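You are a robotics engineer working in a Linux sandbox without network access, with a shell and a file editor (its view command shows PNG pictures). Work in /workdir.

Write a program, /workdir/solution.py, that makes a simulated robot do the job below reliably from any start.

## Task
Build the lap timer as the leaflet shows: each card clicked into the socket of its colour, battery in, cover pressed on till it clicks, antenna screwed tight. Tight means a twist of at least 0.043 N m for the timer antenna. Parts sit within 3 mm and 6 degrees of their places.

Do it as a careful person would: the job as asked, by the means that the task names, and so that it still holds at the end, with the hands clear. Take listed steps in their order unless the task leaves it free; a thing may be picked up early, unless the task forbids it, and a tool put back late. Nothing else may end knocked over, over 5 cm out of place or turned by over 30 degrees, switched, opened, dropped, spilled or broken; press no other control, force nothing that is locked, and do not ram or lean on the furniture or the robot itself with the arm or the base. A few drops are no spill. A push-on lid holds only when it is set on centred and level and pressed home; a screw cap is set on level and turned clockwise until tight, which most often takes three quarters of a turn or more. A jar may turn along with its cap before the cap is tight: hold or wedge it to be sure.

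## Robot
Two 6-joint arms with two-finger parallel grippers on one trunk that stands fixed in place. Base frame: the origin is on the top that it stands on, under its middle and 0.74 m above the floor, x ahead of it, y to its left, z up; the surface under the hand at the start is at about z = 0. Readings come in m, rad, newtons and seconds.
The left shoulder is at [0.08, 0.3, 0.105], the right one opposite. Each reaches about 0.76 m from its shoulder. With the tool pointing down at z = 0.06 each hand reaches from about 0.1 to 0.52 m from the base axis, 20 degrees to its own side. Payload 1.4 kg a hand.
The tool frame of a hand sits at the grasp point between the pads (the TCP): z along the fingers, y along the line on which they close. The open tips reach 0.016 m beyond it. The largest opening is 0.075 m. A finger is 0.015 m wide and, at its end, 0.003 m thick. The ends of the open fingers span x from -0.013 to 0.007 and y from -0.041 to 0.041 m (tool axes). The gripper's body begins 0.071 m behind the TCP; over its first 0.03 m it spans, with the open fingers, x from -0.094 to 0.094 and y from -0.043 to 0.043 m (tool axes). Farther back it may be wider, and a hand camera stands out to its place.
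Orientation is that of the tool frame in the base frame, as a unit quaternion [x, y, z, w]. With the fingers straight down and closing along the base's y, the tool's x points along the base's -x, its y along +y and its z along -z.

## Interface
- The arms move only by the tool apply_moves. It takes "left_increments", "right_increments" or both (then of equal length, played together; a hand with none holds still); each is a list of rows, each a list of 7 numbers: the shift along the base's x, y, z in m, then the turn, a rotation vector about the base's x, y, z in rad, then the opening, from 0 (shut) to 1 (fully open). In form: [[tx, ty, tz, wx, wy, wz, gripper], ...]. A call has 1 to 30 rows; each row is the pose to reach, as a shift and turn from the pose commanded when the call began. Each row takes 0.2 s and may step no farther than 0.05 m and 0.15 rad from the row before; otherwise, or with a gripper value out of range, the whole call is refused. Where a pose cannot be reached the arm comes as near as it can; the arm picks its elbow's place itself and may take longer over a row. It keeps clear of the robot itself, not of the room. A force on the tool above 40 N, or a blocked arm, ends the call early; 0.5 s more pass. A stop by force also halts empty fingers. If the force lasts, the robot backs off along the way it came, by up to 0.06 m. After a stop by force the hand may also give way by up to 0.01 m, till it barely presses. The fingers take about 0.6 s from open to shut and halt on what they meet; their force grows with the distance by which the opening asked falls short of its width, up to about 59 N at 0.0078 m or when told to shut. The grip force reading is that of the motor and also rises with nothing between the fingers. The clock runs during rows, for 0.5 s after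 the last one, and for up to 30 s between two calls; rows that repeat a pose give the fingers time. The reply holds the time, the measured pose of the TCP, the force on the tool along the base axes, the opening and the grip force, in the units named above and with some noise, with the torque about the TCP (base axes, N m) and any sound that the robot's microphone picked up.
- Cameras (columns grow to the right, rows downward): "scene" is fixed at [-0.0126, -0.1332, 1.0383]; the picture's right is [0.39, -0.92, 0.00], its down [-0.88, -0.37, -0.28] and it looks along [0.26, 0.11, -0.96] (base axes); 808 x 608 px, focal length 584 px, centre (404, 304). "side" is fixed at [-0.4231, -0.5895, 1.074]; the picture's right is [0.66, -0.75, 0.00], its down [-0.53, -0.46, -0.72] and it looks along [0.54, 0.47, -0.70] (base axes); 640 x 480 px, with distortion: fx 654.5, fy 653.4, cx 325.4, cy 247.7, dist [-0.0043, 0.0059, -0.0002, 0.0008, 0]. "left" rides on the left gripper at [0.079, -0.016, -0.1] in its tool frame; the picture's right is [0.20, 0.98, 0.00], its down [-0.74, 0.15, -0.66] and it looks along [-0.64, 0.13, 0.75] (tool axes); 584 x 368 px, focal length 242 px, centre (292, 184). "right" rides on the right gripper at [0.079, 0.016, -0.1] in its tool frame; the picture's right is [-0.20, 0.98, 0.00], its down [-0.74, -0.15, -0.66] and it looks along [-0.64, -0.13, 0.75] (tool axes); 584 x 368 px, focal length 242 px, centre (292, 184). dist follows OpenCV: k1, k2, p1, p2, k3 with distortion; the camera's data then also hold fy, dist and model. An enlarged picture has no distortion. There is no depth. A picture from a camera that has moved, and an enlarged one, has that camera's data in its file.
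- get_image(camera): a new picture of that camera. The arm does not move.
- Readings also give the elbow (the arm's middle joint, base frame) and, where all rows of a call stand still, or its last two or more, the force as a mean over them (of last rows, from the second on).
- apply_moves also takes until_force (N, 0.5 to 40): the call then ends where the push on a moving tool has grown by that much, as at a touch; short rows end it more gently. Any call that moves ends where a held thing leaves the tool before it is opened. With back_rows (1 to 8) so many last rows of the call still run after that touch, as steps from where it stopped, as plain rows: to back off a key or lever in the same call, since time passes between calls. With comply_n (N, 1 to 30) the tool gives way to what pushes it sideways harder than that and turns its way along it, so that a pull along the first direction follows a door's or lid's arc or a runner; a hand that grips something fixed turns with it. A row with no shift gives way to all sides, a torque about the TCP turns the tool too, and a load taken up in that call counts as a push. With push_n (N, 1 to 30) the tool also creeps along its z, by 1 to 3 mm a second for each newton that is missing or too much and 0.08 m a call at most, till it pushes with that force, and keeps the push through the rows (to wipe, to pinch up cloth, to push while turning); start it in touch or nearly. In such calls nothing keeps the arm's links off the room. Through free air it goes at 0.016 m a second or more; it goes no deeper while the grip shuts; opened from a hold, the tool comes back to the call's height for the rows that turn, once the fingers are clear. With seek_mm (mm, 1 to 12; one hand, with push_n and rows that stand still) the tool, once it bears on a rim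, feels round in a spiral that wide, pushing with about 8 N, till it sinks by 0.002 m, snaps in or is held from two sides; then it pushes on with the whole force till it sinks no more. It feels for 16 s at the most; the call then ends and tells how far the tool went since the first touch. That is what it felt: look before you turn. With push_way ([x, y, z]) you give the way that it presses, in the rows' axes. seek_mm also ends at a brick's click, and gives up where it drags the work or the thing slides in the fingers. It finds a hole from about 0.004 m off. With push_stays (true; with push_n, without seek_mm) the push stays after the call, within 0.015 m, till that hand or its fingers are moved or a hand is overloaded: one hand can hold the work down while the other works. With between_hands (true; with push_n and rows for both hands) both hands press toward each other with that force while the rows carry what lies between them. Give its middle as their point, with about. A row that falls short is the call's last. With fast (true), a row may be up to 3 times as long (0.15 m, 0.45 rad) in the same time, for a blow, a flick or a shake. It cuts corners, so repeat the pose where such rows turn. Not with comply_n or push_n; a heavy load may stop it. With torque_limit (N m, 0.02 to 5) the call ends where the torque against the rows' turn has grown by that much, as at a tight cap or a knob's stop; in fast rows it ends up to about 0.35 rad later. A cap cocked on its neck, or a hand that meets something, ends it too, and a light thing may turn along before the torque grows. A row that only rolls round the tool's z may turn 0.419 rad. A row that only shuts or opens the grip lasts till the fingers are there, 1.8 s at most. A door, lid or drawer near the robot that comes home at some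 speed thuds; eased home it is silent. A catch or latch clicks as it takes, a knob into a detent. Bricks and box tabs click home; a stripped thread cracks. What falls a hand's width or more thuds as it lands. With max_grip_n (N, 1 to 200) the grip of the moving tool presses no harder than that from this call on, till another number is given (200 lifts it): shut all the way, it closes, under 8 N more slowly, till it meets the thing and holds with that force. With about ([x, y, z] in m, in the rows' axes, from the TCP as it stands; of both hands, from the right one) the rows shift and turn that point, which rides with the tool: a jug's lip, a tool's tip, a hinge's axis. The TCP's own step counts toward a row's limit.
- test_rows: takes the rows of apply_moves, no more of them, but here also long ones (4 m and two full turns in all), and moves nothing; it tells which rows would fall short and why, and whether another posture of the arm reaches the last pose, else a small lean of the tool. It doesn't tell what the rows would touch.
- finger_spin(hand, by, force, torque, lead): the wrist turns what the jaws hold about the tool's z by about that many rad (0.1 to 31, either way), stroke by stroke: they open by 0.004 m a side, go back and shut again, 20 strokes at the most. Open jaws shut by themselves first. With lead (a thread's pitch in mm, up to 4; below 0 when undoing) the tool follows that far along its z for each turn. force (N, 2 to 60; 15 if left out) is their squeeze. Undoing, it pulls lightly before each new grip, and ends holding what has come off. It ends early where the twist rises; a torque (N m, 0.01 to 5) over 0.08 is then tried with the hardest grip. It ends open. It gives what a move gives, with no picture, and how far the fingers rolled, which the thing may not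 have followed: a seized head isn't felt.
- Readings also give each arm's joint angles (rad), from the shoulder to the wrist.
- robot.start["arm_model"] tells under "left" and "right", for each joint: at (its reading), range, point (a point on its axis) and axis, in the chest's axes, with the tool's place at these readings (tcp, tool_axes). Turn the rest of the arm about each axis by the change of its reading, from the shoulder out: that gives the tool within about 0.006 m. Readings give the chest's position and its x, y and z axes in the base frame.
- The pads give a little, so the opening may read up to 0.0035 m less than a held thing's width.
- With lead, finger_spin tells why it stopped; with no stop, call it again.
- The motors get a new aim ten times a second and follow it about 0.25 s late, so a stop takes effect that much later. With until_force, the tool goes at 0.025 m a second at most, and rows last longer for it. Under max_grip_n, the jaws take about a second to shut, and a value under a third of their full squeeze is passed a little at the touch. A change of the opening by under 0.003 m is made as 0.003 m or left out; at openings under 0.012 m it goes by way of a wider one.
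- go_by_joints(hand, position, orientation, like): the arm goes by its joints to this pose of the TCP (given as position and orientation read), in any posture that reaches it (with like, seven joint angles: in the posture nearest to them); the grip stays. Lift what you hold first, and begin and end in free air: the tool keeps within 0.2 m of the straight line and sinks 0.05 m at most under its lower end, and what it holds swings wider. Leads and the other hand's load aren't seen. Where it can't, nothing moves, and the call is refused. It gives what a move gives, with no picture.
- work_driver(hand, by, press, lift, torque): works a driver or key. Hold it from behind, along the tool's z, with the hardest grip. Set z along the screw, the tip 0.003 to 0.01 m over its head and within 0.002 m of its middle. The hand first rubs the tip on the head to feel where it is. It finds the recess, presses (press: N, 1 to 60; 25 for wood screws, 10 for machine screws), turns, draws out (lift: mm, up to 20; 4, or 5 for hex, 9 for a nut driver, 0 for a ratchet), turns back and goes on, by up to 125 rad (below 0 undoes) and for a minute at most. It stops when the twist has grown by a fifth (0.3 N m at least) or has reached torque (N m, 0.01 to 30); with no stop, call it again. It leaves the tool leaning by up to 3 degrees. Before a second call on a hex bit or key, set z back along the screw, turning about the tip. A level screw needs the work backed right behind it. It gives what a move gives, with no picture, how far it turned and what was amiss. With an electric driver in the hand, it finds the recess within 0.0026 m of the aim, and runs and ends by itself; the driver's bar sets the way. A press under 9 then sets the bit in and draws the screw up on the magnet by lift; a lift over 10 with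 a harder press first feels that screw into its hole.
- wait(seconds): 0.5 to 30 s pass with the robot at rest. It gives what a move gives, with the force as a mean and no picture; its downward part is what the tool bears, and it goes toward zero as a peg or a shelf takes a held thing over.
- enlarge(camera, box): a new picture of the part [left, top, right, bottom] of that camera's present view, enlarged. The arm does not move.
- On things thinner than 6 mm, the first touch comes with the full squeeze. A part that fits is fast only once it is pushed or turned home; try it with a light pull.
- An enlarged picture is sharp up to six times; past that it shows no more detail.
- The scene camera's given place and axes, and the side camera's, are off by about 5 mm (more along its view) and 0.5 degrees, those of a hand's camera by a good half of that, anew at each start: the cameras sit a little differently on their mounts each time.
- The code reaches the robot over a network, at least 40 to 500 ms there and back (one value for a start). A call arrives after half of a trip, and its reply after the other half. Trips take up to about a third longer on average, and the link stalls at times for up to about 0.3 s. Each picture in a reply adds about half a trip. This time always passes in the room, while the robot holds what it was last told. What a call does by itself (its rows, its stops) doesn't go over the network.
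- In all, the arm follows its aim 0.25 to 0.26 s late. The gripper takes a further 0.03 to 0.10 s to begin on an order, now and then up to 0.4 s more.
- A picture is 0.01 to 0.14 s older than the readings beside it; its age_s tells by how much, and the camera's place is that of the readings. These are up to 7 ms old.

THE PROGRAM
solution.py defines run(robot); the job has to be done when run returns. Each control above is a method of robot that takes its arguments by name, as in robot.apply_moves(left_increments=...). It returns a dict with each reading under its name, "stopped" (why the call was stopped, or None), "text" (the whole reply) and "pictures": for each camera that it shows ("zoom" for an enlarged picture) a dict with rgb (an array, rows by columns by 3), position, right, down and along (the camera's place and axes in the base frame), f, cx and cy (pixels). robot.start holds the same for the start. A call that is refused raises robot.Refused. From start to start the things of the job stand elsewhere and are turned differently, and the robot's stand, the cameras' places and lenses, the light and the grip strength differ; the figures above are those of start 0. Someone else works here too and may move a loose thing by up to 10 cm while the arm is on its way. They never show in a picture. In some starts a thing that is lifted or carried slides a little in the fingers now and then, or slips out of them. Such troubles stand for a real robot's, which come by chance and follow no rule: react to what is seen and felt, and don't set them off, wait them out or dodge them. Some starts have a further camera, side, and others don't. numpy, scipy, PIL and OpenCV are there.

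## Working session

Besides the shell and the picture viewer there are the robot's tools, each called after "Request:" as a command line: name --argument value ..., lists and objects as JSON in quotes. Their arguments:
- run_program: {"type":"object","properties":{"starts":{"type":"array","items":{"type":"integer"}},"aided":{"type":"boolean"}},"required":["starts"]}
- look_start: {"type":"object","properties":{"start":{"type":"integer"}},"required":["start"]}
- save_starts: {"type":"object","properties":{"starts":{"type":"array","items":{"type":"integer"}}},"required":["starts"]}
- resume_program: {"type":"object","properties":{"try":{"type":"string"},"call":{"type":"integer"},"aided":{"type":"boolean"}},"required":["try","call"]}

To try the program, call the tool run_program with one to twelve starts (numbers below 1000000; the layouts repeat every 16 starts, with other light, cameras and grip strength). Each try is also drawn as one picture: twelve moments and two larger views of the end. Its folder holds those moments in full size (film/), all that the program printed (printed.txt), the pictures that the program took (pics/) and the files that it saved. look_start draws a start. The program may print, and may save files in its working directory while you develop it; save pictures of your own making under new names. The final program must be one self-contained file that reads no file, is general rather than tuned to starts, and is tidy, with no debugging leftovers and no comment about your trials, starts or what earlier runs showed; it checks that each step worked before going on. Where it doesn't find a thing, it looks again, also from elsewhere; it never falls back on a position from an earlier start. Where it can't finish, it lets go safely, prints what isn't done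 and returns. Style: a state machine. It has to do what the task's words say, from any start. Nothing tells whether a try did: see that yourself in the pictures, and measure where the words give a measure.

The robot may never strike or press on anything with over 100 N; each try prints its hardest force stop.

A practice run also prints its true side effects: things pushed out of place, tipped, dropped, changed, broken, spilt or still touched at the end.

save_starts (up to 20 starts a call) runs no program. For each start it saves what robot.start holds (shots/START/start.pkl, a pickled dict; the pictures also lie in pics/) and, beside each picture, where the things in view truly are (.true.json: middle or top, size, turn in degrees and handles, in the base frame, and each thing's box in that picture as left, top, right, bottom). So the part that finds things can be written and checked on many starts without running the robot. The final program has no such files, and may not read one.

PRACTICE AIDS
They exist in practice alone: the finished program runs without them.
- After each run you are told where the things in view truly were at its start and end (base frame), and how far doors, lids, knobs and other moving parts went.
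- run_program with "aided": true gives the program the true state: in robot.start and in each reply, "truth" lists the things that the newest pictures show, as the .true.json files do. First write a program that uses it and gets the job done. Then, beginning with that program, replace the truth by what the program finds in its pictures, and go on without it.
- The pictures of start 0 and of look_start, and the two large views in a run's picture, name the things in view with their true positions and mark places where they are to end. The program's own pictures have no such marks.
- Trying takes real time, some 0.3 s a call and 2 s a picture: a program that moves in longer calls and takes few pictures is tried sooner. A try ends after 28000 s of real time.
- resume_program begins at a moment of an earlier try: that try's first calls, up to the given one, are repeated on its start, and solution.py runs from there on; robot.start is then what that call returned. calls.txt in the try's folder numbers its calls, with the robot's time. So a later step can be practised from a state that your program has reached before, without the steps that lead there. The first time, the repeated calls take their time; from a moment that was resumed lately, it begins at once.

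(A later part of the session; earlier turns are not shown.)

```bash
        """Looks closely for a thing that rests within the slack of a guess. A fallen one may lie anyhow."""
        view = camera.look(surroundings(thing, guess, slack + 6 * MM))
        region, is_part = (guess[:2, 3] - slack, guess[:2, 3] + slack), isinstance(thing, Part)
        depth = 2 + 8 * np.linalg.norm(view.pose[:3, 3] - guess[:3, 3])
        lean = 8 if is_part else .5
        below = guess[Z, 3] - thing.height if camera.arm and fallen else 0

        def matched(pose):
            return fit([view], thing.shape, pose, (7, 7, depth, lean, lean, 8), 1.8 * thing.cell / MM, enough=.85 if is_part else 0)

        starts = [pose for _, pose in search(view, thing.shape, region, thing.height + below, thing.attitudes, thing.cell / 2)]
        if thing is self.timer:
            starts += [pose @ turn(Z, np.pi) for pose in starts]
        best = better(NOTHING, *map(matched, starts))
        if best.quality < .8 and camera.arm:
            best = better(best, matched(guess))
        if best.quality < .8 and fallen and thing.tumbled:
            for attitudes in np.array_split(np.array(thing.tumbled).reshape(18, -1, 4, 4), 4, axis=1):
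                for _, pose in search(view, thing.shape, region, thing.height + below, attitudes.reshape(-1, 4, 4), thing.cell / 2):
                    best = better(best, matched(pose))
        if best.support < 25:
            return NOTHING
        return best if camera.arm or thing is self.timer else best._replace(pose=self.set_down(thing, best.pose, view.pose[:3, 3]))

    def set_down(self, thing, pose, eye):
        """Slides a pose along the line of sight until the thing rests on the bench or on top of another one."""
        level = levelled(pose, pose[Z, 3])
        pose = level if apart(level, pose)[1] < 5 * DEG else pose
        points, ray = carry(pose, surface(thing)), (pose[:3, 3] - eye) / (eye[Z] - pose[Z, 3])
        others = [other for other in self.things if other is not thing and other.pose is not None]
        moves = [ray * (points[:, Z].min() - height * MM) for height in range(0, 50, 2)]
        gaps = np.array([min(gaps_to_things(as_balls(points + move), others)) for move in moves])
        on_top = gaps[0] < -5 * MM and getattr(thing, 'fallen', False)
        return frame(origin=moves[np.argmax(gaps > -MM) if on_top else 0]) @ pose

    def spot(self, camera, view, thing):
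        """Tries the likeliest places in a wide view. Tells whether the thing was found."""
        best, enough, fallen = NOTHING, .4 if thing is self.timer else .6, getattr(thing, 'fallen', False)
        for _, guess in search(view, thing.shape, BENCH_AREA, thing.height, thing.attitudes, thing.cell, 5, .4 * thing.size):
            best = better(best, self.examine(camera, thing, guess, 12 * MM, fallen))
            if best.quality > enough + .15:
                break
        if best.quality > enough:
            thing.pose = best.pose
        return best.quality > enough

    def outlooks(self, thorough):
        """Gives one camera after another, moving the arms so that each sees something new."""
        for swing in (REST[0], .3):
            for arm in self.arms:
                arm.rest(swing)
            yield from self.fixed
        for arm in self.arms if thorough else ():
            arm.other.rest()
            for x, y in itertools.product((.12, .38), (.05, .25, .45)):
                for q in vantages(arm, (x, y * arm.sign, 0), (.25, .32), elevations=(55, 90), count=1):
                    arm.travel(q)
                    yield self.on[arm]

    def find(self, things, thorough=True):
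        """Looks for things until all are found. Gives those that are not."""
        for camera in self.outlooks(thorough) if things else ():
            view = camera.look()
            things = [thing for thing in things if not self.spot(camera, view, thing)]
            if not things:
                break
        return things

    def find_obstacles(self):
        """Adds the thrust rig and the leaflets to the things."""
        view = self.overview
        for make, region, count, least in ((make_rig, ((.1, -.6), (.5, .6)), 1, .08), (make_leaflet, ((.35, -.7), (.7, .5)), 2, .15)):
            kind = make()
            for score, pose in search(view, kind.shape, region, kind.height, kind.attitudes, kind.cell, count, .35):
                if score > least:
                    refined = fit([view], kind.shape, pose, (10, 10, .1, .1, .1, 3), 20, enough=0)
                    self.things.append(make())
                    self.things[-1].pose = refined.pose if refined.quality > .3 else pose

    def look_over(self, parts=()):
        """Folds the arms away and looks over the bench. Gives the parts that have moved since the last such look."""
        for arm in self.arms:
            arm.rest()
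        before, view = self.overview, self.fixed[0].look()
        self.overview, moved = view, []
        for part in parts:
            pixels = view.pixel(carry(inv(view.pose) @ part.pose, .8 * surface(part)))[None]
            if np.mean(np.linalg.norm(view.colours(pixels) - before.colours(pixels), axis=-1) > 40) > .1:
                moved.append(part)
        return moved

    # Calibrating

    def anchor_fixed(self):
        """Corrects the fixed cameras so that they show the timer level on the bench, all in one place."""
        self.timer.pose = levelled(self.timer.pose, 0)
        for camera in self.fixed:
            seen = self.examine(camera, self.timer, self.timer.pose, 30 * MM)
            if seen.quality > .4 and seen.support > 200 and apart(seen.pose, self.timer.pose)[1] < 5 * DEG:
                camera.correction, camera.anchored = self.timer.pose @ inv(seen.pose) @ camera.correction, True

    def find_fingers(self, arm):
        """Corrects where the hand's camera sits by the outline of the open fingers."""
        camera = self.on[arm]
        close = camera.look(carry(arm.tool, [(0, y, z) for y in (-.055, .055) for z in (-.035, .025)]))
        views = [View(camera.sample, camera.gains, camera.stated_mount), close]
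        close.pose, close.screens = camera.stated_mount, []
        result = fit(views, Shape(finger_solids(FULL_OPENING)), np.eye(4), (3, 3, 3, .25, .25, .25), enough=.7)
        if result.quality > .4:
            arm.mount = inv(result.pose) @ camera.stated_mount

    def calibrate(self):
        """Shows the timer to each hand from varied postures, and solves for the errors of joints and cameras."""
        first, sightings, mounts = self.timer.pose, [], {arm: arm.mount for arm in self.arms}
        for arm in self.arms:
            arm.other.rest()
            choice = vantages(arm, first[:3, 3], (.2, .28 if arm.sign > 0 else .38))
            chosen = []
            while choice and len(chosen) < 7:
                novelty = [min([np.linalg.norm(q - used) for used in chosen], default=-np.linalg.norm(q - arm.joints)) for q in choice]
                chosen.append(choice.pop(int(np.argmax(novelty))))
            for k in range(len(chosen)):
                with contextlib.suppress(Trouble):
                    arm.travel(chosen.pop(int(np.argmin([np.linalg.norm(q - arm.joints) for q in chosen]))))
                if k == 0:
                    self.find_fingers(arm)
                    mounts[arm] = arm.mount
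                seen = self.sight_timer(self.on[arm])
                if seen is not None:
                    sightings.append((arm, arm.joints, seen))
                    self.adjust(first, mounts, sightings)
            if sum(sighting[0] is arm for sighting in sightings) < 3:
                raise Trouble(f'the {arm.side} camera hardly sees the timer')

    def sight_timer(self, camera):
        """The timer's pose in a hand camera that is not calibrated yet, or None."""
        timer, middle = self.timer, self.timer.pose[:2, 3]
        view = camera.look(surroundings(timer, timer.pose, 25 * MM))
        attitudes = [frame(timer.pose[:3, :3]) @ turn(Z, angle * DEG) for angle in range(-8, 9, 2)]
        guesses = [pose for _, pose in search(view, timer.shape, (middle - .05, middle + .05), 0, attitudes, 2.5 * MM)]
        for guess in guesses + [timer.pose]:
            seen = fit([view], timer.shape, guess, (10, 10, 10, 2.5, 2.5, 2.5), 8, enough=.5)
            if seen.quality > .5 and seen.support > 150:
                return inv(view.pose) @ seen.pose
        return None

    def adjust(self, timer, mounts, sightings):
        """Sets each arm's joint offsets, camera mount and stand so that all its sightings show the timer in place."""
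        doubts = np.r_[np.repeat([.03, .0006, .005], (6, 3, 3)), .012, .012, .004, .005, .005, .012]
        arm = sightings[-1][0]

        def misfits(scaled):
            errors = scaled * doubts
            arm.offsets, arm.mount, arm.stand = errors[:6], twist(errors[6:12]) @ mounts[arm], twist(errors[12:])
            return np.concatenate([scaled] + [
                untwist(inv(timer) @ arm.stand @ arm.forward(q + arm.offsets) @ arm.mount @ seen)
                / (np.repeat([.8 * MM, .25 * DEG], 3) * np.linalg.norm(seen[:3, 3]) / .22) for by, q, seen in sightings if by is arm])

        misfits(least_squares(misfits, np.zeros(len(doubts)), loss='soft_l1', f_scale=2, xtol=1e-4, ftol=1e-4).x)
        arm.correction = arm.stand

    # Measuring

    @staticmethod
    def doubt_in(arm):
        """How a part may sit in the fingers, which centre it and square it along the line they close on."""
        closing = np.abs(arm.in_hand[Y, :3]) > .7
        return np.r_[np.where(closing, 1, 4), np.where(closing, 7, 1.5)]

    def measure_held(self, arm):
        """Brings up to date how a part sits in the fingers."""
        part, guess = arm.held, arm.tool @ arm.in_hand
        view = self.on[arm].look(surroundings(part, guess, 10 * MM))
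        seen = fit([view], part.shape, arm.tool @ arm.in_hand, self.doubt_in(arm))
        if seen.quality > .4 and seen.support > 20:
            arm.in_hand = inv(arm.tool) @ seen.pose

    def measure_at_timer(self, part, guess, doubt):
        """Fits a part near the timer. Each arm is first corrected so that its camera shows the timer in place."""
        fitted = [(thing.shape, thing.pose) for thing in self.things if getattr(thing, 'fitted', False) and thing is not part]
        seat = self.timer.pose @ part.seats[0]
        points = np.vstack([surroundings(part, guess, 10 * MM), surroundings(part, shift(z=-15) @ seat, 25 * MM)])
        views = [camera.look(points) for camera in self.fixed if camera.anchored and part.kind in ('cover', 'antenna')]
        for arm in self.arms:
            if np.abs(arm.joints - REST).max() < .1:
                continue
            view = self.on[arm].look(points)
            seen = fit([view], self.timer.shape, self.timer.pose, (3, 3, 3, .5, .5, .5), others=fitted + [(part.shape, guess)], enough=.45)
            if seen.quality > .3 and seen.support > 30:
                arm.correction = self.timer.pose @ inv(seen.pose) @ arm.correction
                view.pose = self.on[arm].pose
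                views.append(view)
        guess = next((arm.tool @ arm.in_hand for arm in self.arms if arm.held), guess)
        return fit(views, part.shape, guess, doubt, others=fitted + [(self.timer.shape, self.timer.pose)], enough=.7)


E
cat > src/p7_job.py <<'E'
# --------------------------------------------------------------------------------------------- job

State = enum.Enum('State', 'SURVEY CALIBRATE CHOOSE FIND APPROACH GRASP LAY_DOWN HAND_OVER ALIGN PRESS SCREW CHECK RECOVER FINISH')
MOST_VISITS = 10  # to any one state for any one part
TIGHTENING = .06  # N m


class Job:
    """The state machine. Each state is the method of its name and returns the next state."""

    def __init__(self, robot):
        self.robot = robot
        self.timer, self.holder = make_timer(), make_holder()
        self.parts = [make_card(colour) for colour in CARD_COLOURS] + [make_battery(), make_cover(), make_antenna()]
        self.things = [self.timer, self.holder, *self.parts]
        self.arms = self.left, self.right = [Arm(robot, side, self.things) for side in ('left', 'right')]
        self.left.other, self.right.other = self.right, self.left
        self.eyes = Eyes(robot, self.arms, self.timer, self.things)
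        self.planner = Planner(self.left, self.right, self.timer, self.things)
        self.part = self.grip = self.seat = self.failed = None
        self.visits = Counter()

    def run(self):
        state = State.SURVEY
        while state is not State.FINISH and self.visits[state, self.part] < MOST_VISITS:
            self.visits[state, self.part] += 1
            try:
                state = getattr(self, state.name.lower())()
            except (Trouble, self.robot.Refused) as trouble:
                print(f'Trying again, as {trouble}.')
                self.failed, state = self.failed if state is State.RECOVER else state, State.RECOVER
        self.finish()

    # Getting to know the bench

    def survey(self):
        """Folds the arms away and finds everything on the bench."""
        if self.eyes.overview is None:
            for arm in self.arms:
                arm.play(arm.spaced([arm.joints, arm.joints - (0, .14, 0, 0, 0, 0), REST], .04))
        self.eyes.look_over()
        if self.eyes.find([self.timer], thorough=False):
            raise Trouble('the timer is not in sight')
        self.eyes.anchor_fixed()
        self.eyes.look_over()
        self.eyes.find_obstacles()
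        self.eyes.find([self.holder, *self.parts], thorough=False)
        return State.CALIBRATE

    def calibrate(self):
        self.eyes.calibrate()
        return State.CHOOSE

    def choose(self):
        """Takes the next part in the leaflet's order, and follows any that have been moved."""
        waiting = [part for part in self.parts if not part.fitted]
        if not waiting:
            return State.FINISH
        self.part = waiting[0]
        moved = self.eyes.look_over([part for part in waiting if part.pose is not None])
        for part in moved:
            part.pose = None
        self.eyes.find(moved, thorough=False)
        return State.FIND if self.part.pose is None else State.APPROACH

    def find(self):
        if self.eyes.find([self.part]):
            raise Trouble(f'the {self.part.name} is not in sight')
        return State.APPROACH

    # Picking up

    def approach(self):
        """Brings a hand over the part and sees from there how it lies."""
        part = self.part
        for arm in self.arms:
            arm.correction = arm.stand
        grip = self.grip = self.planner.best_grip(part)
        for _ in range(4):
            arm = grip.arm
            arm.other.rest()
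            arm.opening = grip.opening
            arm.travel(arm.solve([shift(z=HOVER) @ grip.tool], spare=0)[0])
            seen = self.eyes.examine(self.eyes.on[arm], part, part.pose, 15 * MM, part.fallen)
            if seen.quality < .5:
                self.planner.avoid(grip)
                return State.FIND
            drift = seen.pose[:3, 3] - part.pose[:3, 3]
            trusted = np.array([np.linalg.norm(drift[:2]) < 15 * MM] * 2 + [abs(drift[Z]) < 9 * MM])
            local = frame(origin=-drift * trusted)
            part.pose, arm.correction = local @ seen.pose, local @ arm.correction
            grip = self.grip = self.planner.best_grip(part)
            distance, angle = apart(arm.tool, shift(z=HOVER) @ grip.tool)
            if grip.arm is arm and distance < 15 * MM and angle < 15 * DEG:
                return State.GRASP
        raise Trouble(f'there is no steady view of the {part.name}')

    def grasp(self):
        """Comes down, closes on the part and lifts it."""
        part, grip, arm = self.part, self.grip, self.grip.arm
        arm.opening = grip.opening
        arm.glide(shift(z=HOVER * .7) @ grip.tool)
        arm.glide(shift(z=1.5) @ grip.tool)
        arm.settle(grip.tool)
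        arm.grip(0, max_grip_n=part.squeeze)
        if abs(arm.width - grip.width + MM) > 4 * MM:
            raise Trouble(f'the {arm.side} hand missed the {part.name}')
        arm.held, arm.in_hand, arm.held_width = part, grip.in_hand, grip.width
        arm.glide(shift(z=HOVER) @ grip.tool)
        self.eyes.measure_held(arm)
        arm.correction = arm.stand
        return self.onward(arm) if grip.direct else State.LAY_DOWN

    def onward(self, arm):
        return State.HAND_OVER if arm is self.right else State.ALIGN

    def lay_down(self):
        """Sets the part down where the proper hand can take it."""
        arm = self.left if self.left.held else self.right
        arm.other.rest()
        tool = self.planner.free_place(arm)
        arm.travel(arm.solve([shift(z=HOVER) @ tool])[0])
        self.eyes.measure_held(arm)
        tool = shift(z=.5 - carry(tool @ arm.in_hand, surface(arm.held))[:, Z].min() / MM) @ tool
        arm.glide(shift(z=2) @ tool)
        with contextlib.suppress(Blocked):
            arm.settle(tool, 1.5 * MM)
        self.let_go(arm, 7 * MM)
        arm.glide(shift(z=HOVER) @ arm.tool)
        upright = abs(self.part.pose[Z, Z]) > .95
        self.part.pose = levelled(self.part.pose, self.part.height) if upright else None
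        self.part.fallen = not upright
        return State.APPROACH if upright else State.FIND

    @staticmethod
    def let_go(arm, gap):
        arm.held.pose, arm.held = arm.tool @ arm.in_hand, None
        arm.grip(arm.held_width + 2 * gap)

    def hand_over(self):
        """The left hand takes the card by its faces from the right hand."""
        left, right, card = self.left, self.right, self.part
        left.rest()
        giving, taking = self.planner.meeting()
        right.travel(giving)
        left.opening = 26 * MM
        left.travel(taking)
        self.eyes.measure_held(right)
        pose = right.tool @ right.in_hand
        for standoff in (22, 0):
            view = self.eyes.on[left].look(surroundings(card, pose, 14 * MM))
            seen = fit([view], card.shape, pose, (3, 3, 3, 1, 1, 1), enough=.6)
            if seen.quality < .4:
                raise Trouble(f'the left hand does not see the {card.name}')
            pose = seen.pose
            left.settle(pose @ FACE_GRIP @ shift(z=-standoff), 3 * MM if standoff else MM)
        left.grip(0, max_grip_n=200)
        if abs(left.width - 10 * MM) > 4 * MM:
            raise Trouble(f'the left hand missed the {card.name}')
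        self.let_go(right, 8 * MM)
        left.held, left.in_hand, left.held_width = card, inv(FACE_GRIP), 11 * MM
        right.glide(right.tool @ shift(z=-STANDOFF))
        left.glide(left.tool @ shift(z=-20))
        self.eyes.measure_held(left)
        return State.ALIGN

    # Fitting

    def over_seat(self, height):
        """The left tool's pose that holds the part so many mm above its seat."""
        return shift(z=height) @ self.seat @ inv(self.left.in_hand)

    def height(self):
        """How many mm the part in the left hand is above its seat."""
        return ((self.left.tool @ self.left.in_hand)[Z, 3] - self.seat[Z, 3]) / MM

    def align(self):
        """Holds the part just over its seat, as seen from both hands."""
        part, left, right = self.part, self.left, self.right
        self.seat = self.planner.seat_for(part, left.in_hand)
        if self.seat is None:
            return State.LAY_DOWN
        distance, angle = apart(left.tool, self.over_seat(lead_in(part)))
        if distance > 15 * MM or angle > 10 * DEG:
            right.rest()
            left.travel(left.solve([self.over_seat(lead_in(part))], spare=0)[0])
            lookout = self.planner.lookout(part, self.seat)
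            if lookout is not None:
                right.travel(lookout)
        self.eyes.measure_held(left)
        left.settle(self.over_seat(lead_in(part) - 5), 4 * MM)
        left.glide(self.over_seat(part.engage + 7))
        for _ in range(4):
            seen = self.eyes.measure_at_timer(part, left.tool @ left.in_hand, self.eyes.doubt_in(left))
            if seen.quality < .35:
                raise Trouble(f'the {part.name} is not seen in the hand')
            left.in_hand = inv(left.tool) @ seen.pose
            distance, angle = apart(seen.pose, shift(z=part.engage + 5) @ self.seat)
            if distance < 3.5 * MM and angle < 2 * DEG:
                left.settle(self.over_seat(part.engage + 2), .5 * MM, left.in_hand)
                return State.SCREW if part.kind == 'antenna' else State.PRESS
            left.settle(self.over_seat(part.engage + 5), 1.5 * MM)
        raise Trouble(f'the {part.name} does not line up')

    def press(self):
        """Pushes the part home; if it bears on the rim, feels round for the opening."""
        part, left = self.part, self.left
        left.heard = ''
        left.glide(self.over_seat(0), 2 * MM)
        log('   down', six(inv(self.seat) @ left.tool @ left.in_hand), left.reply['left_force'])
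        for effort in ({'push_n': part.push}, {'push_n': part.push + 7, 'seek_mm': 3}):
            left.play([left.aim] * 10, push_way=[0, 0, -1], **effort)
            log('   pushed', effort, six(inv(self.seat) @ left.tool @ left.in_hand), left.reply['left_force'])
            if self.height() < 1.5 and (part.kind == 'battery' or 'snap' in left.heard or 'click' in left.heard):
                self.let_go(left, 4 * MM)
                left.glide(shift(z=35) @ left.tool)
                return State.CHECK
        if self.height() < 0:
            self.let_go(left, 4 * MM)
            left.glide(shift(z=35) @ left.tool)
            return State.CHECK
        raise Trouble(f'the {part.name} did not go home')

    def screw(self):
        part, left = self.part, self.left
        left.glide(self.over_seat(0), 2 * MM)
        log('   down', six(inv(self.seat) @ left.tool @ left.in_hand), left.reply['left_force'])
        left.play([left.aim] * 5, push_n=part.push)
        log('   pushed', six(inv(self.seat) @ left.tool @ left.in_hand), left.reply['left_force'])
        self.eyes.measure_at_timer(part, left.tool @ left.in_hand, (1, 1, 1, 2, 2, 2))
        left.held = None
        for _ in range(3):
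            reply = self.robot.finger_spin(hand='left', by=6, force=10, torque=TIGHTENING, lead=1)
            left.take(reply, False)
            log('   spun', six(inv(self.seat) @ left.tool @ left.in_hand), reply['left_force'], reply['left_torque'], reply['left_width'])
            self.eyes.measure_at_timer(part, self.seat, (3, 3, 3, 5, 5, 5))
        left.opening = 35 * MM
        left.glide(shift(z=35) @ left.tool)
        part.pose, part.fitted = self.seat, True
        return State.CHOOSE

    def check(self):
        """Sees that the part sits in its place. If it does not, it is taken up again."""
        part = self.part
        seen = self.eyes.measure_at_timer(part, self.seat, (3, 3, 3, 5, 5, 5))
        log('   check', seen.quality, six(inv(self.seat) @ seen.pose))
        distance, angle = apart(self.seat, seen.pose)
        if seen.quality > .3 and distance < 2.8 * MM and angle < 5.5 * DEG:
            part.pose, part.fitted = self.seat, True
            return State.CHOOSE
        part.pose, part.fallen = seen.pose, True
        return State.APPROACH if seen.quality > .3 else State.FIND

    # When things go wrong

    def recover(self):
        """Draws the hands back and picks the job up again from what they hold."""
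        if self.part is None:
            return self.failed
        if self.failed in (State.APPROACH, State.GRASP) and self.grip:
            self.planner.avoid(self.grip)
        for arm in self.arms:
            self.withdraw(arm)
        holder = next((arm for arm in self.arms if arm.held), None)
        if holder is None:
            return State.CHOOSE if self.part.fitted else State.FIND
        fit_to_go_on = self.planner.is_direct(holder, self.part, holder.in_hand) and self.failed is not State.LAY_DOWN
        return self.onward(holder) if fit_to_go_on and self.visits[self.onward(holder), self.part] % 3 else State.LAY_DOWN

    def withdraw(self, arm):
        """Opens an empty hand, and backs a hand away from whatever it is at."""
        if not arm.held and arm.opening == 0:
            arm.grip(min(arm.width + 16 * MM, FULL_OPENING))
        if arm.clearance(arm.joints) < 15 * MM:
            way = shift(z=30) @ arm.tool if arm.tool[Z, Z] < -.9 else arm.tool @ shift(z=-STANDOFF)
            if arm.solve([way], spare=.01) is not None:
                arm.glide(way)

    def finish(self):
        """Leaves the hands empty and clear, and tells what is not done."""
        for step in [self.lay_down] * 2 + [self.left.rest, self.right.rest] * 2:
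            with contextlib.suppress(Trouble, self.robot.Refused):
                for arm in self.arms:
                    self.withdraw(arm)
                if step != self.lay_down or self.left.held or self.right.held:
                    step()
        missing = [part.name for part in self.parts if not part.fitted]
        print('Not fitted: ' + ', '.join(missing) + '.' if missing else 'The lap timer is built.')


def run(robot):
    Job(robot).run()
E
python3 - <<'E'
exec(open('/workdir/dev/sub.py').read())
sub('src/p3_things.py',("        self.fitted = False\n","        self.fitted = self.fallen = False\n"))
sub('src/p4_arms.py',("            part.pose = None\n","            part.pose, part.fallen = None, True\n"),
("raise Trouble(f'the {self.side} hand is blocked')","raise Blocked(f'the {self.side} hand is blocked')"),
('''def hand_balls''','''class Blocked(Trouble):
    """A hand met something before it got where it should."""


def hand_balls'''),
("f'no free way for the {self.side} hand'","f'there is no free way for the {self.side} hand'"))
sub('src/p6_plans.py',
('''        self.left, self.right, self.timer, self.things = left, right, timer, things
''','''        self.left, self.right, self.timer, self.things = left, right, timer, things
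        self.rng, self.avoided = np.random.default_rng(0), []

    def avoid(self, grip):
        """Counts against a grip that has not worked."""
        self.avoided.append(grip)
'''),
('''        if part.kind == 'card':
            return arm is self.right and across and abs(upright) > .8 and in_hand[X, X] < -.8 and in_hand[Z, X] < .1
''','''        if part.kind == 'card' and arm is self.right:
            return across and abs(upright) > .8 and in_hand[X, X] < -.8 and in_hand[Z, X] < .1
        if part.kind == 'card':
            return in_hand[Z, X] > .9 and abs(in_hand[Y, Z]) > .9 and self.seat_for(part, in_hand) is not None
'''),
("upright > (.999 if part.kind == 'antenna' else .95)","upright > (.997 if part.kind == 'antenna' else .95)"),
('''            return grip.score + (distance < 30 * MM and angle < 20 * DEG)
''','''            tried = sum(other.arm is grip.arm and np.all(np.less(apart(other.tool, grip.tool), (15 * MM, 10 * DEG))) for other in self.avoided)
            return grip.score + (distance < 30 * MM and angle < 20 * DEG) - 3 * tried
'''),
('''        part, rng, options = arm.held, np.random.default_rng(2), []
''','''        part, rng, options = arm.held, self.rng, []
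'''),
('''        resting = levelled(part.pose, 0)
        resting[:3, 3] = 0, 0, -carry(frame(resting[:3, :3]), surface(part))[:, Z].min()
''','''        resting = frame(levelled(DOWN @ arm.in_hand, 0)[:3, :3])
        topples = part.kind == 'card' and abs(resting[Z, Z]) < .5
        if topples:
            resting = turn(X, 40 * DEG) @ resting
        resting[Z, 3] = -carry(resting, surface(part))[:, Z].min()
'''),
("if room > 10 * MM else None","if room > (30 if topples else 12) * MM else None"),
("grips = self.grips(part, pose, (self.left, self.right), plain=True, direct_only=True)","grips = [] if topples else self.grips(part, pose, (self.left, self.right), plain=True, direct_only=True)"),
(" - 2 * apart(pose, part.pose)[0], tool))"," - 2 * apart(tool, arm.tool)[0], tool))"),
("f'no place to lay the {part.name} down'","f'there is no place to lay the {part.name} down'"),
("'no room for the hands to meet'","'there is no room for the hands to meet'"),
("left, right, rng, options = self.left, self.right, np.random.default_rng(3), []","left, right, rng, options = self.left, self.right, self.rng, []"),
('''    def lookout(self, seat, left_postures):
        """A posture from which the right camera sees a seat from the battery's end, or None."""
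        bearing = heading(self.timer.pose, Z) / DEG
        found = vantages(self.right, seat[:3, 3], (.18, .45), (bearing - 35, bearing + 35), (28, 42), count=80)
        busy = np.hstack(self.left.balls(left_postures))
''','''    def lookout(self, part, seat):
        """A posture from which the right camera sees a seat from the battery's end, or None."""
        if part.kind == 'antenna':
            return None
        bearing = heading(self.timer.pose, Z) / DEG
        found = vantages(self.right, seat[:3, 3], (.18, .45), (bearing - 35, bearing + 35), (28, 42), count=60)
        busy = np.hstack(self.left.balls(self.left.solve(stroke(seat @ inv(self.left.in_hand), (0, 35)), spare=0)))
'''))
s=open('/workdir/dev/debug.py').read()
a=s.index('def _view_init'); b=s.index('_take = Arm.take')
s=s[:a]+'''def _view_init(self, picture, gains, pose, screens=(), balls=np.zeros((0, 4))):
    _View(self, picture, gains, pose, screens, balls)
    DBG['n'] += 1; self.id = DBG['n']
    cv2.imwrite(f'v{self.id:03d}.png', picture['rgb'][..., ::-1])
    pickle.dump(dict(pic={k: v for k, v in picture.items() if k != 'rgb'}, gains=gains, pose=pose, balls=balls, hands=[(a.width, a.tool) for a in DBG['job'].arms], screens=[(p, m) for s, p, m in screens]), open(f'v{self.id:03d}.pkl', 'wb'))
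    watchdog()
View.__init__ = _view_init
class Overtime(BaseException): pass
def watchdog():
    if time.time() - DBG['t0'] > LIMIT or DBG['clock'] > 2500: raise Overtime()
_fit = fit
def fit(views, shape, guess, doubt, reach=6, others=(), enough=.85):
    t = time.time(); r = _fit(views, shape, guess, doubt, reach, others, enough)
    names = {id(t.shape): t.name for t in DBG['job'].things}
    DBG['keep'].append(dict(views=[(v.id, v.pose, bool(v.screens)) for v in views], name=names.get(id(shape), 'other'), guess=guess, freedom=doubt, reach=reach, others=[(names[id(s)], p) for s, p in others], result=tuple(r)))
    log(f'      fit#{len(DBG["keep"]) - 1}', [v.id for v in views], names.get(id(shape), 'other'), 'q %.2f n %d' % r[1:], 'moved', six(inv(guess) @ r.pose), 'at', (r.pose[:3, 3] * 1000).round(1), '%.1fs' % (time.time() - t))
    return r
'''+s[b:]
s=s.replace("    DBG['clock'] = reply['clock']\n","    DBG['clock'] = reply['clock']; watchdog()\n")
s=s.replace("SKIP = ('card',)","SKIP = ('card',)\nLIMIT = 1200")
s=s.replace("[(a.offsets / DEG).round(2) for a in self.arms]","[((a.offsets / DEG).round(1), six(a.stand)) for a in self.arms]")
s=s.replace("    try: job.run()\n","    try: job.run()\n    except Overtime: print('WATCHDOG')\n")
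s=s.replace("DBG['plays']","DBG.get('plays')")
open('/workdir/dev/debug.py','w').write(s)
sub('dev/show.py',("pose,scr)","pose,scr,d.get('balls',np.zeros((0,4))))"))
sub('dev/load.py',('''    keep=view.shows(view.pixel(seen),4)&(seen[:,Z]>20*MM)
    for screen,place,margin in view.screens+[(s,inv(view.pose)@p,.5*MM) for s,p in others]:
        keep&=screen.cast(inv(place)[:3,3],carry(inv(place),seen),margin)[1]>1
''','''    keep=view.uncovered(seen,others)
'''))
sub('dev/pl1.py',("q=pl.lookout(seat,qs)","q=pl.lookout(part,seat)"))
E
./build.sh; cat dev/debug.py | tail -32; python3 -m pyflakes solution.py 2>&1 | head
```

```text
1595 solution.py
Arm.play = _play2
_grip = Arm.grip
def _grip2(self, opening, **o):
    _grip(self, opening, **o); log('    grip', self.side, opening, '->', self.width, self.reply[self.side + '_grip_force'])
Arm.grip = _grip2
_best = Planner.best_grip
def _best2(self, part):
    g = _best(self, part); log('    grip plan', g.arm.side, 'score %.1f' % g.score, 'direct', g.direct, 'open', round(g.opening, 3), 'tilt %.0f' % (np.arccos(min(1, -g.tool[2, 2])) / DEG), g.tool[:3, 3]); return g
Planner.best_grip = _best2
for _s in State:
    if hasattr(Job, _s.name.lower()):
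        def _wrap(f, name):
            def g(self):
                log(f'{name} {self.part.name if self.part else ""} t={DBG["clock"]:.0f} real={time.time() - DBG["t0"]:.0f}')
                try: r = f(self)
                except Exception as e: log('  !!', repr(e)); raise
                if name == 'CALIBRATE': log('  offsets', [((a.offsets / DEG).round(1), six(a.stand)) for a in self.arms], 'timer', six(self.timer.pose))
                if name == 'SURVEY': log('  things', [(t.name, None if t.pose is None else (t.pose[:3, 3] * 1000).round().astype(int).tolist() + [round(heading(t.pose, Z) / DEG)]) for t in self.things])
                return r
            return g
        setattr(Job, _s.name.lower(), _wrap(getattr(Job, _s.name.lower()), _s.name))
def run(robot):
    DBG['t0'] = time.time()
    job = DBG['job'] = Job(robot)
    _choose = job.choose
    def choose():
        job.parts = [p for p in job.parts if not any(k in p.name for k in SKIP)]
        return _choose()
    job.choose = choose
    try: job.run()
    except Overtime: print('WATCHDOG')
    finally: pickle.dump(DBG['keep'], open('fits.pkl', 'wb')); pickle.dump(DBG.get('plays'), open('plays.pkl', 'wb')); log('end real', round(time.time() - DBG['t0']))
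python3.13: No module named pyflakes
```

Request:
run_program --starts '[4,6,11,15]'

```text
start 4: the program ran to its end; ended at 690 s after 329 calls; force stops 0; side effects: none; picture: runs/017_start4/film.png
truly, at the start (base frame, m): timer battery middle [0.164, 0.064, 0.011], turned 97.0 degrees; red receiver card middle [0.15, -0.002, 0.006], turned -23.0 degrees; yellow receiver card middle [0.442, -0.291, 0.006], turned -69.0 degrees; green receiver card middle [0.364, -0.118, 0.006], turned -153.0 degrees; blue receiver card middle [0.114, -0.147, 0.006], turned 47.0 degrees; white controller card middle [0.368, 0.007, 0.006], turned 105.0 degrees; timer cover middle [0.415, -0.19, 0.019], turned -3.0 degrees; timer antenna middle [0.417, 0.259, 0.045], turned -94.0 degrees; black thumb nut middle [0.325, -0.306, 0.11], turned -90.0 degrees; propeller guard middle [0.325, -0.388, 0.111], turned -90.0 degrees; spinner nut middle [0.325, -0.388, 0.086], turned -90.0 degrees; broken red propeller middle [0.334, -0.382, 0.071], turned -145.0 degrees; card holder middle [0.411, 0.164, 0.007], turned -94.0 degrees; black thumb nut middle [0.325, -0.47, 0.11], turned -90.0 degrees; lap timer leaflet middle [0.579, 0.101, 0.133], turned -85.0 degrees; thrust rig leaflet middle [0.624, -0.52, 0.133], turned -90.0 degrees
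truly, at the end (base frame, m): timer battery middle [0.195, 0.084, 0.011], turned 70.0 degrees; red receiver card middle [0.15, -0.002, 0.006], turned -23.0 degrees; yellow receiver card middle [0.442, -0.291, 0.006], turned -69.0 degrees; green receiver card middle [0.364, -0.118, 0.006], turned -153.0 degrees; blue receiver card middle [0.114, -0.147, 0.006], turned 47.0 degrees; white controller card middle [0.368, 0.007, 0.006], turned 105.0 degrees; timer cover middle [0.415, -0.19, 0.019], turned -3.0 degrees; timer antenna middle [0.417, 0.259, 0.045], turned -94.0 degrees; black thumb nut middle [0.325, -0.47, 0.11], turned -90.0 degrees; propeller guard middle [0.325, -0.388, 0.111], turned -90.0 degrees; spinner nut middle [0.325, -0.388, 0.086], turned -90.0 degrees; broken red propeller middle [0.334, -0.382, 0.071], turned -145.0 degrees; black thumb nut middle [0.325, -0.306, 0.11], turned -90.0 degrees; green test propeller middle [0.272, -0.695, 0.023], turned -90.0 degrees; propeller peg middle [0.272, -0.695, 0.013], turned -90.0 degrees; scrap tray middle [0.39, -0.71, 0.015], turned -90.0 degrees
Trying again, as the battery did not go home.
Trying again, as the battery did not go home.
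Trying again, as the battery did not go home.
Trying again, as the battery did not go home.
Trying again, as the battery did not go home.
Trying again, as the battery did not go home.
Trying again, as the battery did not go home.
Trying again, as the battery did not go home.
Trying again, as the battery did not go home.
Trying again, as the battery did not go home.
Not fitted: battery, cover, antenna.

start 6: the program ran to its end; ended at 783 s after 342 calls; force stops 0; side effects: none; picture: runs/017_start6/film.png
truly, at the start (base frame, m): timer battery middle [0.121, -0.177, 0.011], turned 25.0 degrees; red receiver card middle [0.16, 0.091, 0.006], turned -106.0 degrees; yellow receiver card middle [0.488, -0.033, 0.006], turned 43.0 degrees; green receiver card middle [0.48, 0.236, 0.006], turned -8.0 degrees; blue receiver card middle [0.481, 0.055, 0.006], turned 134.0 degrees; white controller card middle [0.36, 0.289, 0.006], turned -86.0 degrees; timer cover middle [0.418, -0.165, 0.019], turned -131.0 degrees; timer antenna middle [0.412, 0.232, 0.045], turned -90.0 degrees; black thumb nut middle [0.325, -0.306, 0.11], turned -90.0 degrees; propeller guard middle [0.325, -0.388, 0.111], turned -90.0 degrees; spinner nut middle [0.325, -0.388, 0.086], turned -90.0 degrees; broken red propeller middle [0.334, -0.382, 0.071], turned -145.0 degrees; black thumb nut middle [0.325, -0.47, 0.11], turned -90.0 degrees; card holder middle [0.412, 0.136, 0.007], turned -90.0 degrees; thrust rig leaflet middle [0.624, -0.52, 0.133], turned -90.0 degrees; lap timer leaflet middle [0.628, 0.048, 0.133], turned -89.0 degrees
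truly, at the end (base frame, m): timer battery middle [0.295, 0.065, 0.024], turned -90.0 degrees; red receiver card middle [0.16, 0.091, 0.006], turned -106.0 degrees; yellow receiver card middle [0.488, -0.033, 0.006], turned 43.0 degrees; green receiver card middle [0.48, 0.236, 0.006], turned -8.0 degrees; blue receiver card middle [0.481, 0.055, 0.006], turned 134.0 degrees; white controller card middle [0.36, 0.289, 0.006], turned -86.0 degrees; timer cover middle [0.295, 0.132, 0.037], turned 90.0 degrees; timer antenna middle [0.295, 0.251, 0.063], turned -152.0 degrees; black thumb nut middle [0.325, -0.47, 0.11], turned -90.0 degrees; propeller guard middle [0.325, -0.388, 0.111], turned -90.0 degrees; spinner nut middle [0.325, -0.388, 0.086], turned -90.0 degrees; broken red propeller middle [0.334, -0.382, 0.071], turned -145.0 degrees; black thumb nut middle [0.325, -0.306, 0.11], turned -90.0 degrees; green test propeller middle [0.272, -0.695, 0.023], turned -90.0 degrees; propeller peg middle [0.272, -0.695, 0.013], turned -90.0 degrees; scrap tray middle [0.39, -0.71, 0.015], turned -90.0 degrees
Trying again, as the left hand has no room where it should go.
Trying again, as the left hand has no room where it should go.
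Trying again, as the left hand has no room where it should go.
Trying again, as the left hand has no room where it should go.
Trying again, as the battery did not go home.
Trying again, as the cover did not go home.
The lap timer is built.

start 11: the program ran to its end; ended at 756 s after 281 calls; force stops 0; side effects: none; picture: runs/017_start11/film.png
truly, at the start (base frame, m): timer battery middle [0.136, -0.029, 0.011], turned -123.0 degrees; red receiver card middle [0.299, 0.337, 0.006], turned 173.0 degrees; yellow receiver card middle [0.391, 0.299, 0.006], turned 81.0 degrees; green receiver card middle [0.323, -0.066, 0.006], turned -90.0 degrees; blue receiver card middle [0.259, 0.275, 0.006], turned -109.0 degrees; white controller card middle [0.393, 0.023, 0.006], turned -3.0 degrees; timer cover middle [0.161, -0.133, 0.019], turned -18.0 degrees; timer antenna middle [0.312, 0.232, 0.045], turned -90.0 degrees; black thumb nut middle [0.225, -0.306, 0.11], turned -90.0 degrees; propeller guard middle [0.225, -0.388, 0.111], turned -90.0 degrees; broken red propeller middle [0.234, -0.382, 0.071], turned -145.0 degrees; spinner nut middle [0.225, -0.388, 0.086], turned -90.0 degrees; card holder middle [0.312, 0.136, 0.007], turned -90.0 degrees; black thumb nut middle [0.225, -0.47, 0.11], turned -90.0 degrees; thrust rig leaflet middle [0.524, -0.52, 0.133], turned -90.0 degrees; lap timer leaflet middle [0.524, 0.05, 0.133], turned -90.0 degrees
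truly, at the end (base frame, m): timer battery middle [0.195, 0.066, 0.024], turned -91.0 degrees; red receiver card middle [0.299, 0.337, 0.006], turned 173.0 degrees; yellow receiver card middle [0.391, 0.299, 0.006], turned 81.0 degrees; green receiver card middle [0.323, -0.066, 0.006], turned -90.0 degrees; blue receiver card middle [0.259, 0.275, 0.006], turned -109.0 degrees; white controller card middle [0.393, 0.023, 0.006], turned -3.0 degrees; timer cover middle [0.195, 0.132, 0.037], turned 90.0 degrees; timer antenna middle [0.195, 0.251, 0.063], turned -108.0 degrees; black thumb nut middle [0.225, -0.47, 0.11], turned -90.0 degrees; propeller guard middle [0.225, -0.388, 0.111], turned -90.0 degrees; spinner nut middle [0.225, -0.388, 0.086], turned -90.0 degrees; broken red propeller middle [0.234, -0.382, 0.071], turned -145.0 degrees; black thumb nut middle [0.225, -0.306, 0.11], turned -90.0 degrees; green test propeller middle [0.172, -0.695, 0.023], turned -90.0 degrees; propeller peg middle [0.172, -0.695, 0.013], turned -90.0 degrees; thrust rig leaflet middle [0.524, -0.52, 0.133], turned -90.0 degrees
Trying again, as the battery did not go home.
Trying again, as the battery did not go home.
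Trying again, as the battery did not go home.
The lap timer is built.

start 15: the program ran to its end; ended at 419 s after 294 calls; force stops 0; side effects: none; picture: runs/017_start15/film.png
truly, at the start (base frame, m): timer battery middle [0.354, 0.024, 0.011], turned -36.0 degrees; red receiver card middle [0.428, 0.123, 0.006], turned 94.0 degrees; yellow receiver card middle [0.438, 0.206, 0.006], turned 116.0 degrees; green receiver card middle [0.151, 0.193, 0.006], turned -155.0 degrees; blue receiver card middle [0.353, 0.442, 0.006], turned -144.0 degrees; white controller card middle [0.273, 0.11, 0.006], turned -72.0 degrees; timer cover middle [0.128, -0.006, 0.019], turned 85.0 degrees; timer antenna middle [0.336, 0.362, 0.045], turned -94.0 degrees; black thumb nut middle [0.275, -0.32, 0.11], turned -90.0 degrees; card holder middle [0.33, 0.266, 0.007], turned -94.0 degrees; propeller guard middle [0.275, -0.238, 0.111], turned -90.0 degrees; spinner nut middle [0.275, -0.238, 0.086], turned -90.0 degrees; broken red propeller middle [0.284, -0.232, 0.071], turned -145.0 degrees; black thumb nut middle [0.275, -0.156, 0.11], turned -90.0 degrees; thrust rig leaflet middle [0.574, -0.37, 0.133], turned -90.0 degrees; lap timer leaflet middle [0.584, 0.167, 0.133], turned -90.0 degrees
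truly, at the end (base frame, m): timer battery middle [0.354, 0.024, 0.011], turned -36.0 degrees; red receiver card middle [0.428, 0.123, 0.006], turned 94.0 degrees; yellow receiver card middle [0.438, 0.206, 0.006], turned 116.0 degrees; green receiver card middle [0.151, 0.193, 0.006], turned -155.0 degrees; blue receiver card middle [0.353, 0.442, 0.006], turned -144.0 degrees; white controller card middle [0.273, 0.11, 0.006], turned -72.0 degrees; timer cover middle [0.128, -0.006, 0.019], turned 85.0 degrees; timer antenna middle [0.336, 0.362, 0.045], turned -94.0 degrees; black thumb nut middle [0.275, -0.32, 0.11], turned -90.0 degrees; green test propeller middle [0.222, -0.545, 0.023], turned -90.0 degrees; propeller peg middle [0.222, -0.545, 0.013], turned -90.0 degrees; propeller guard middle [0.275, -0.238, 0.111], turned -90.0 degrees; spinner nut middle [0.275, -0.238, 0.086], turned -90.0 degrees; broken red propeller middle [0.284, -0.232, 0.071], turned -145.0 degrees; scrap tray middle [0.34, -0.56, 0.015], turned -90.0 degrees; black thumb nut middle [0.275, -0.156, 0.11], turned -90.0 degrees
Trying again, as the timer is not in sight.
Trying again, as the timer is not in sight.
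Trying again, as the timer is not in sight.
Trying again, as the timer is not in sight.
Trying again, as the timer is not in sight.
Trying again, as the timer is not in sight.
Trying again, as the timer is not in sight.
Trying again, as the timer is not in sight.
Trying again, as the timer is not in sight.
Trying again, as the timer is not in sight.
Not fitted: red card, yellow card, green card, blue card, white card, battery, cover, antenna.
```

```bash
cd /workdir; tail -qn1 runs/017_*/log.txt
```

```text
end real 979
end real 871
end real 935
end real 1033
```

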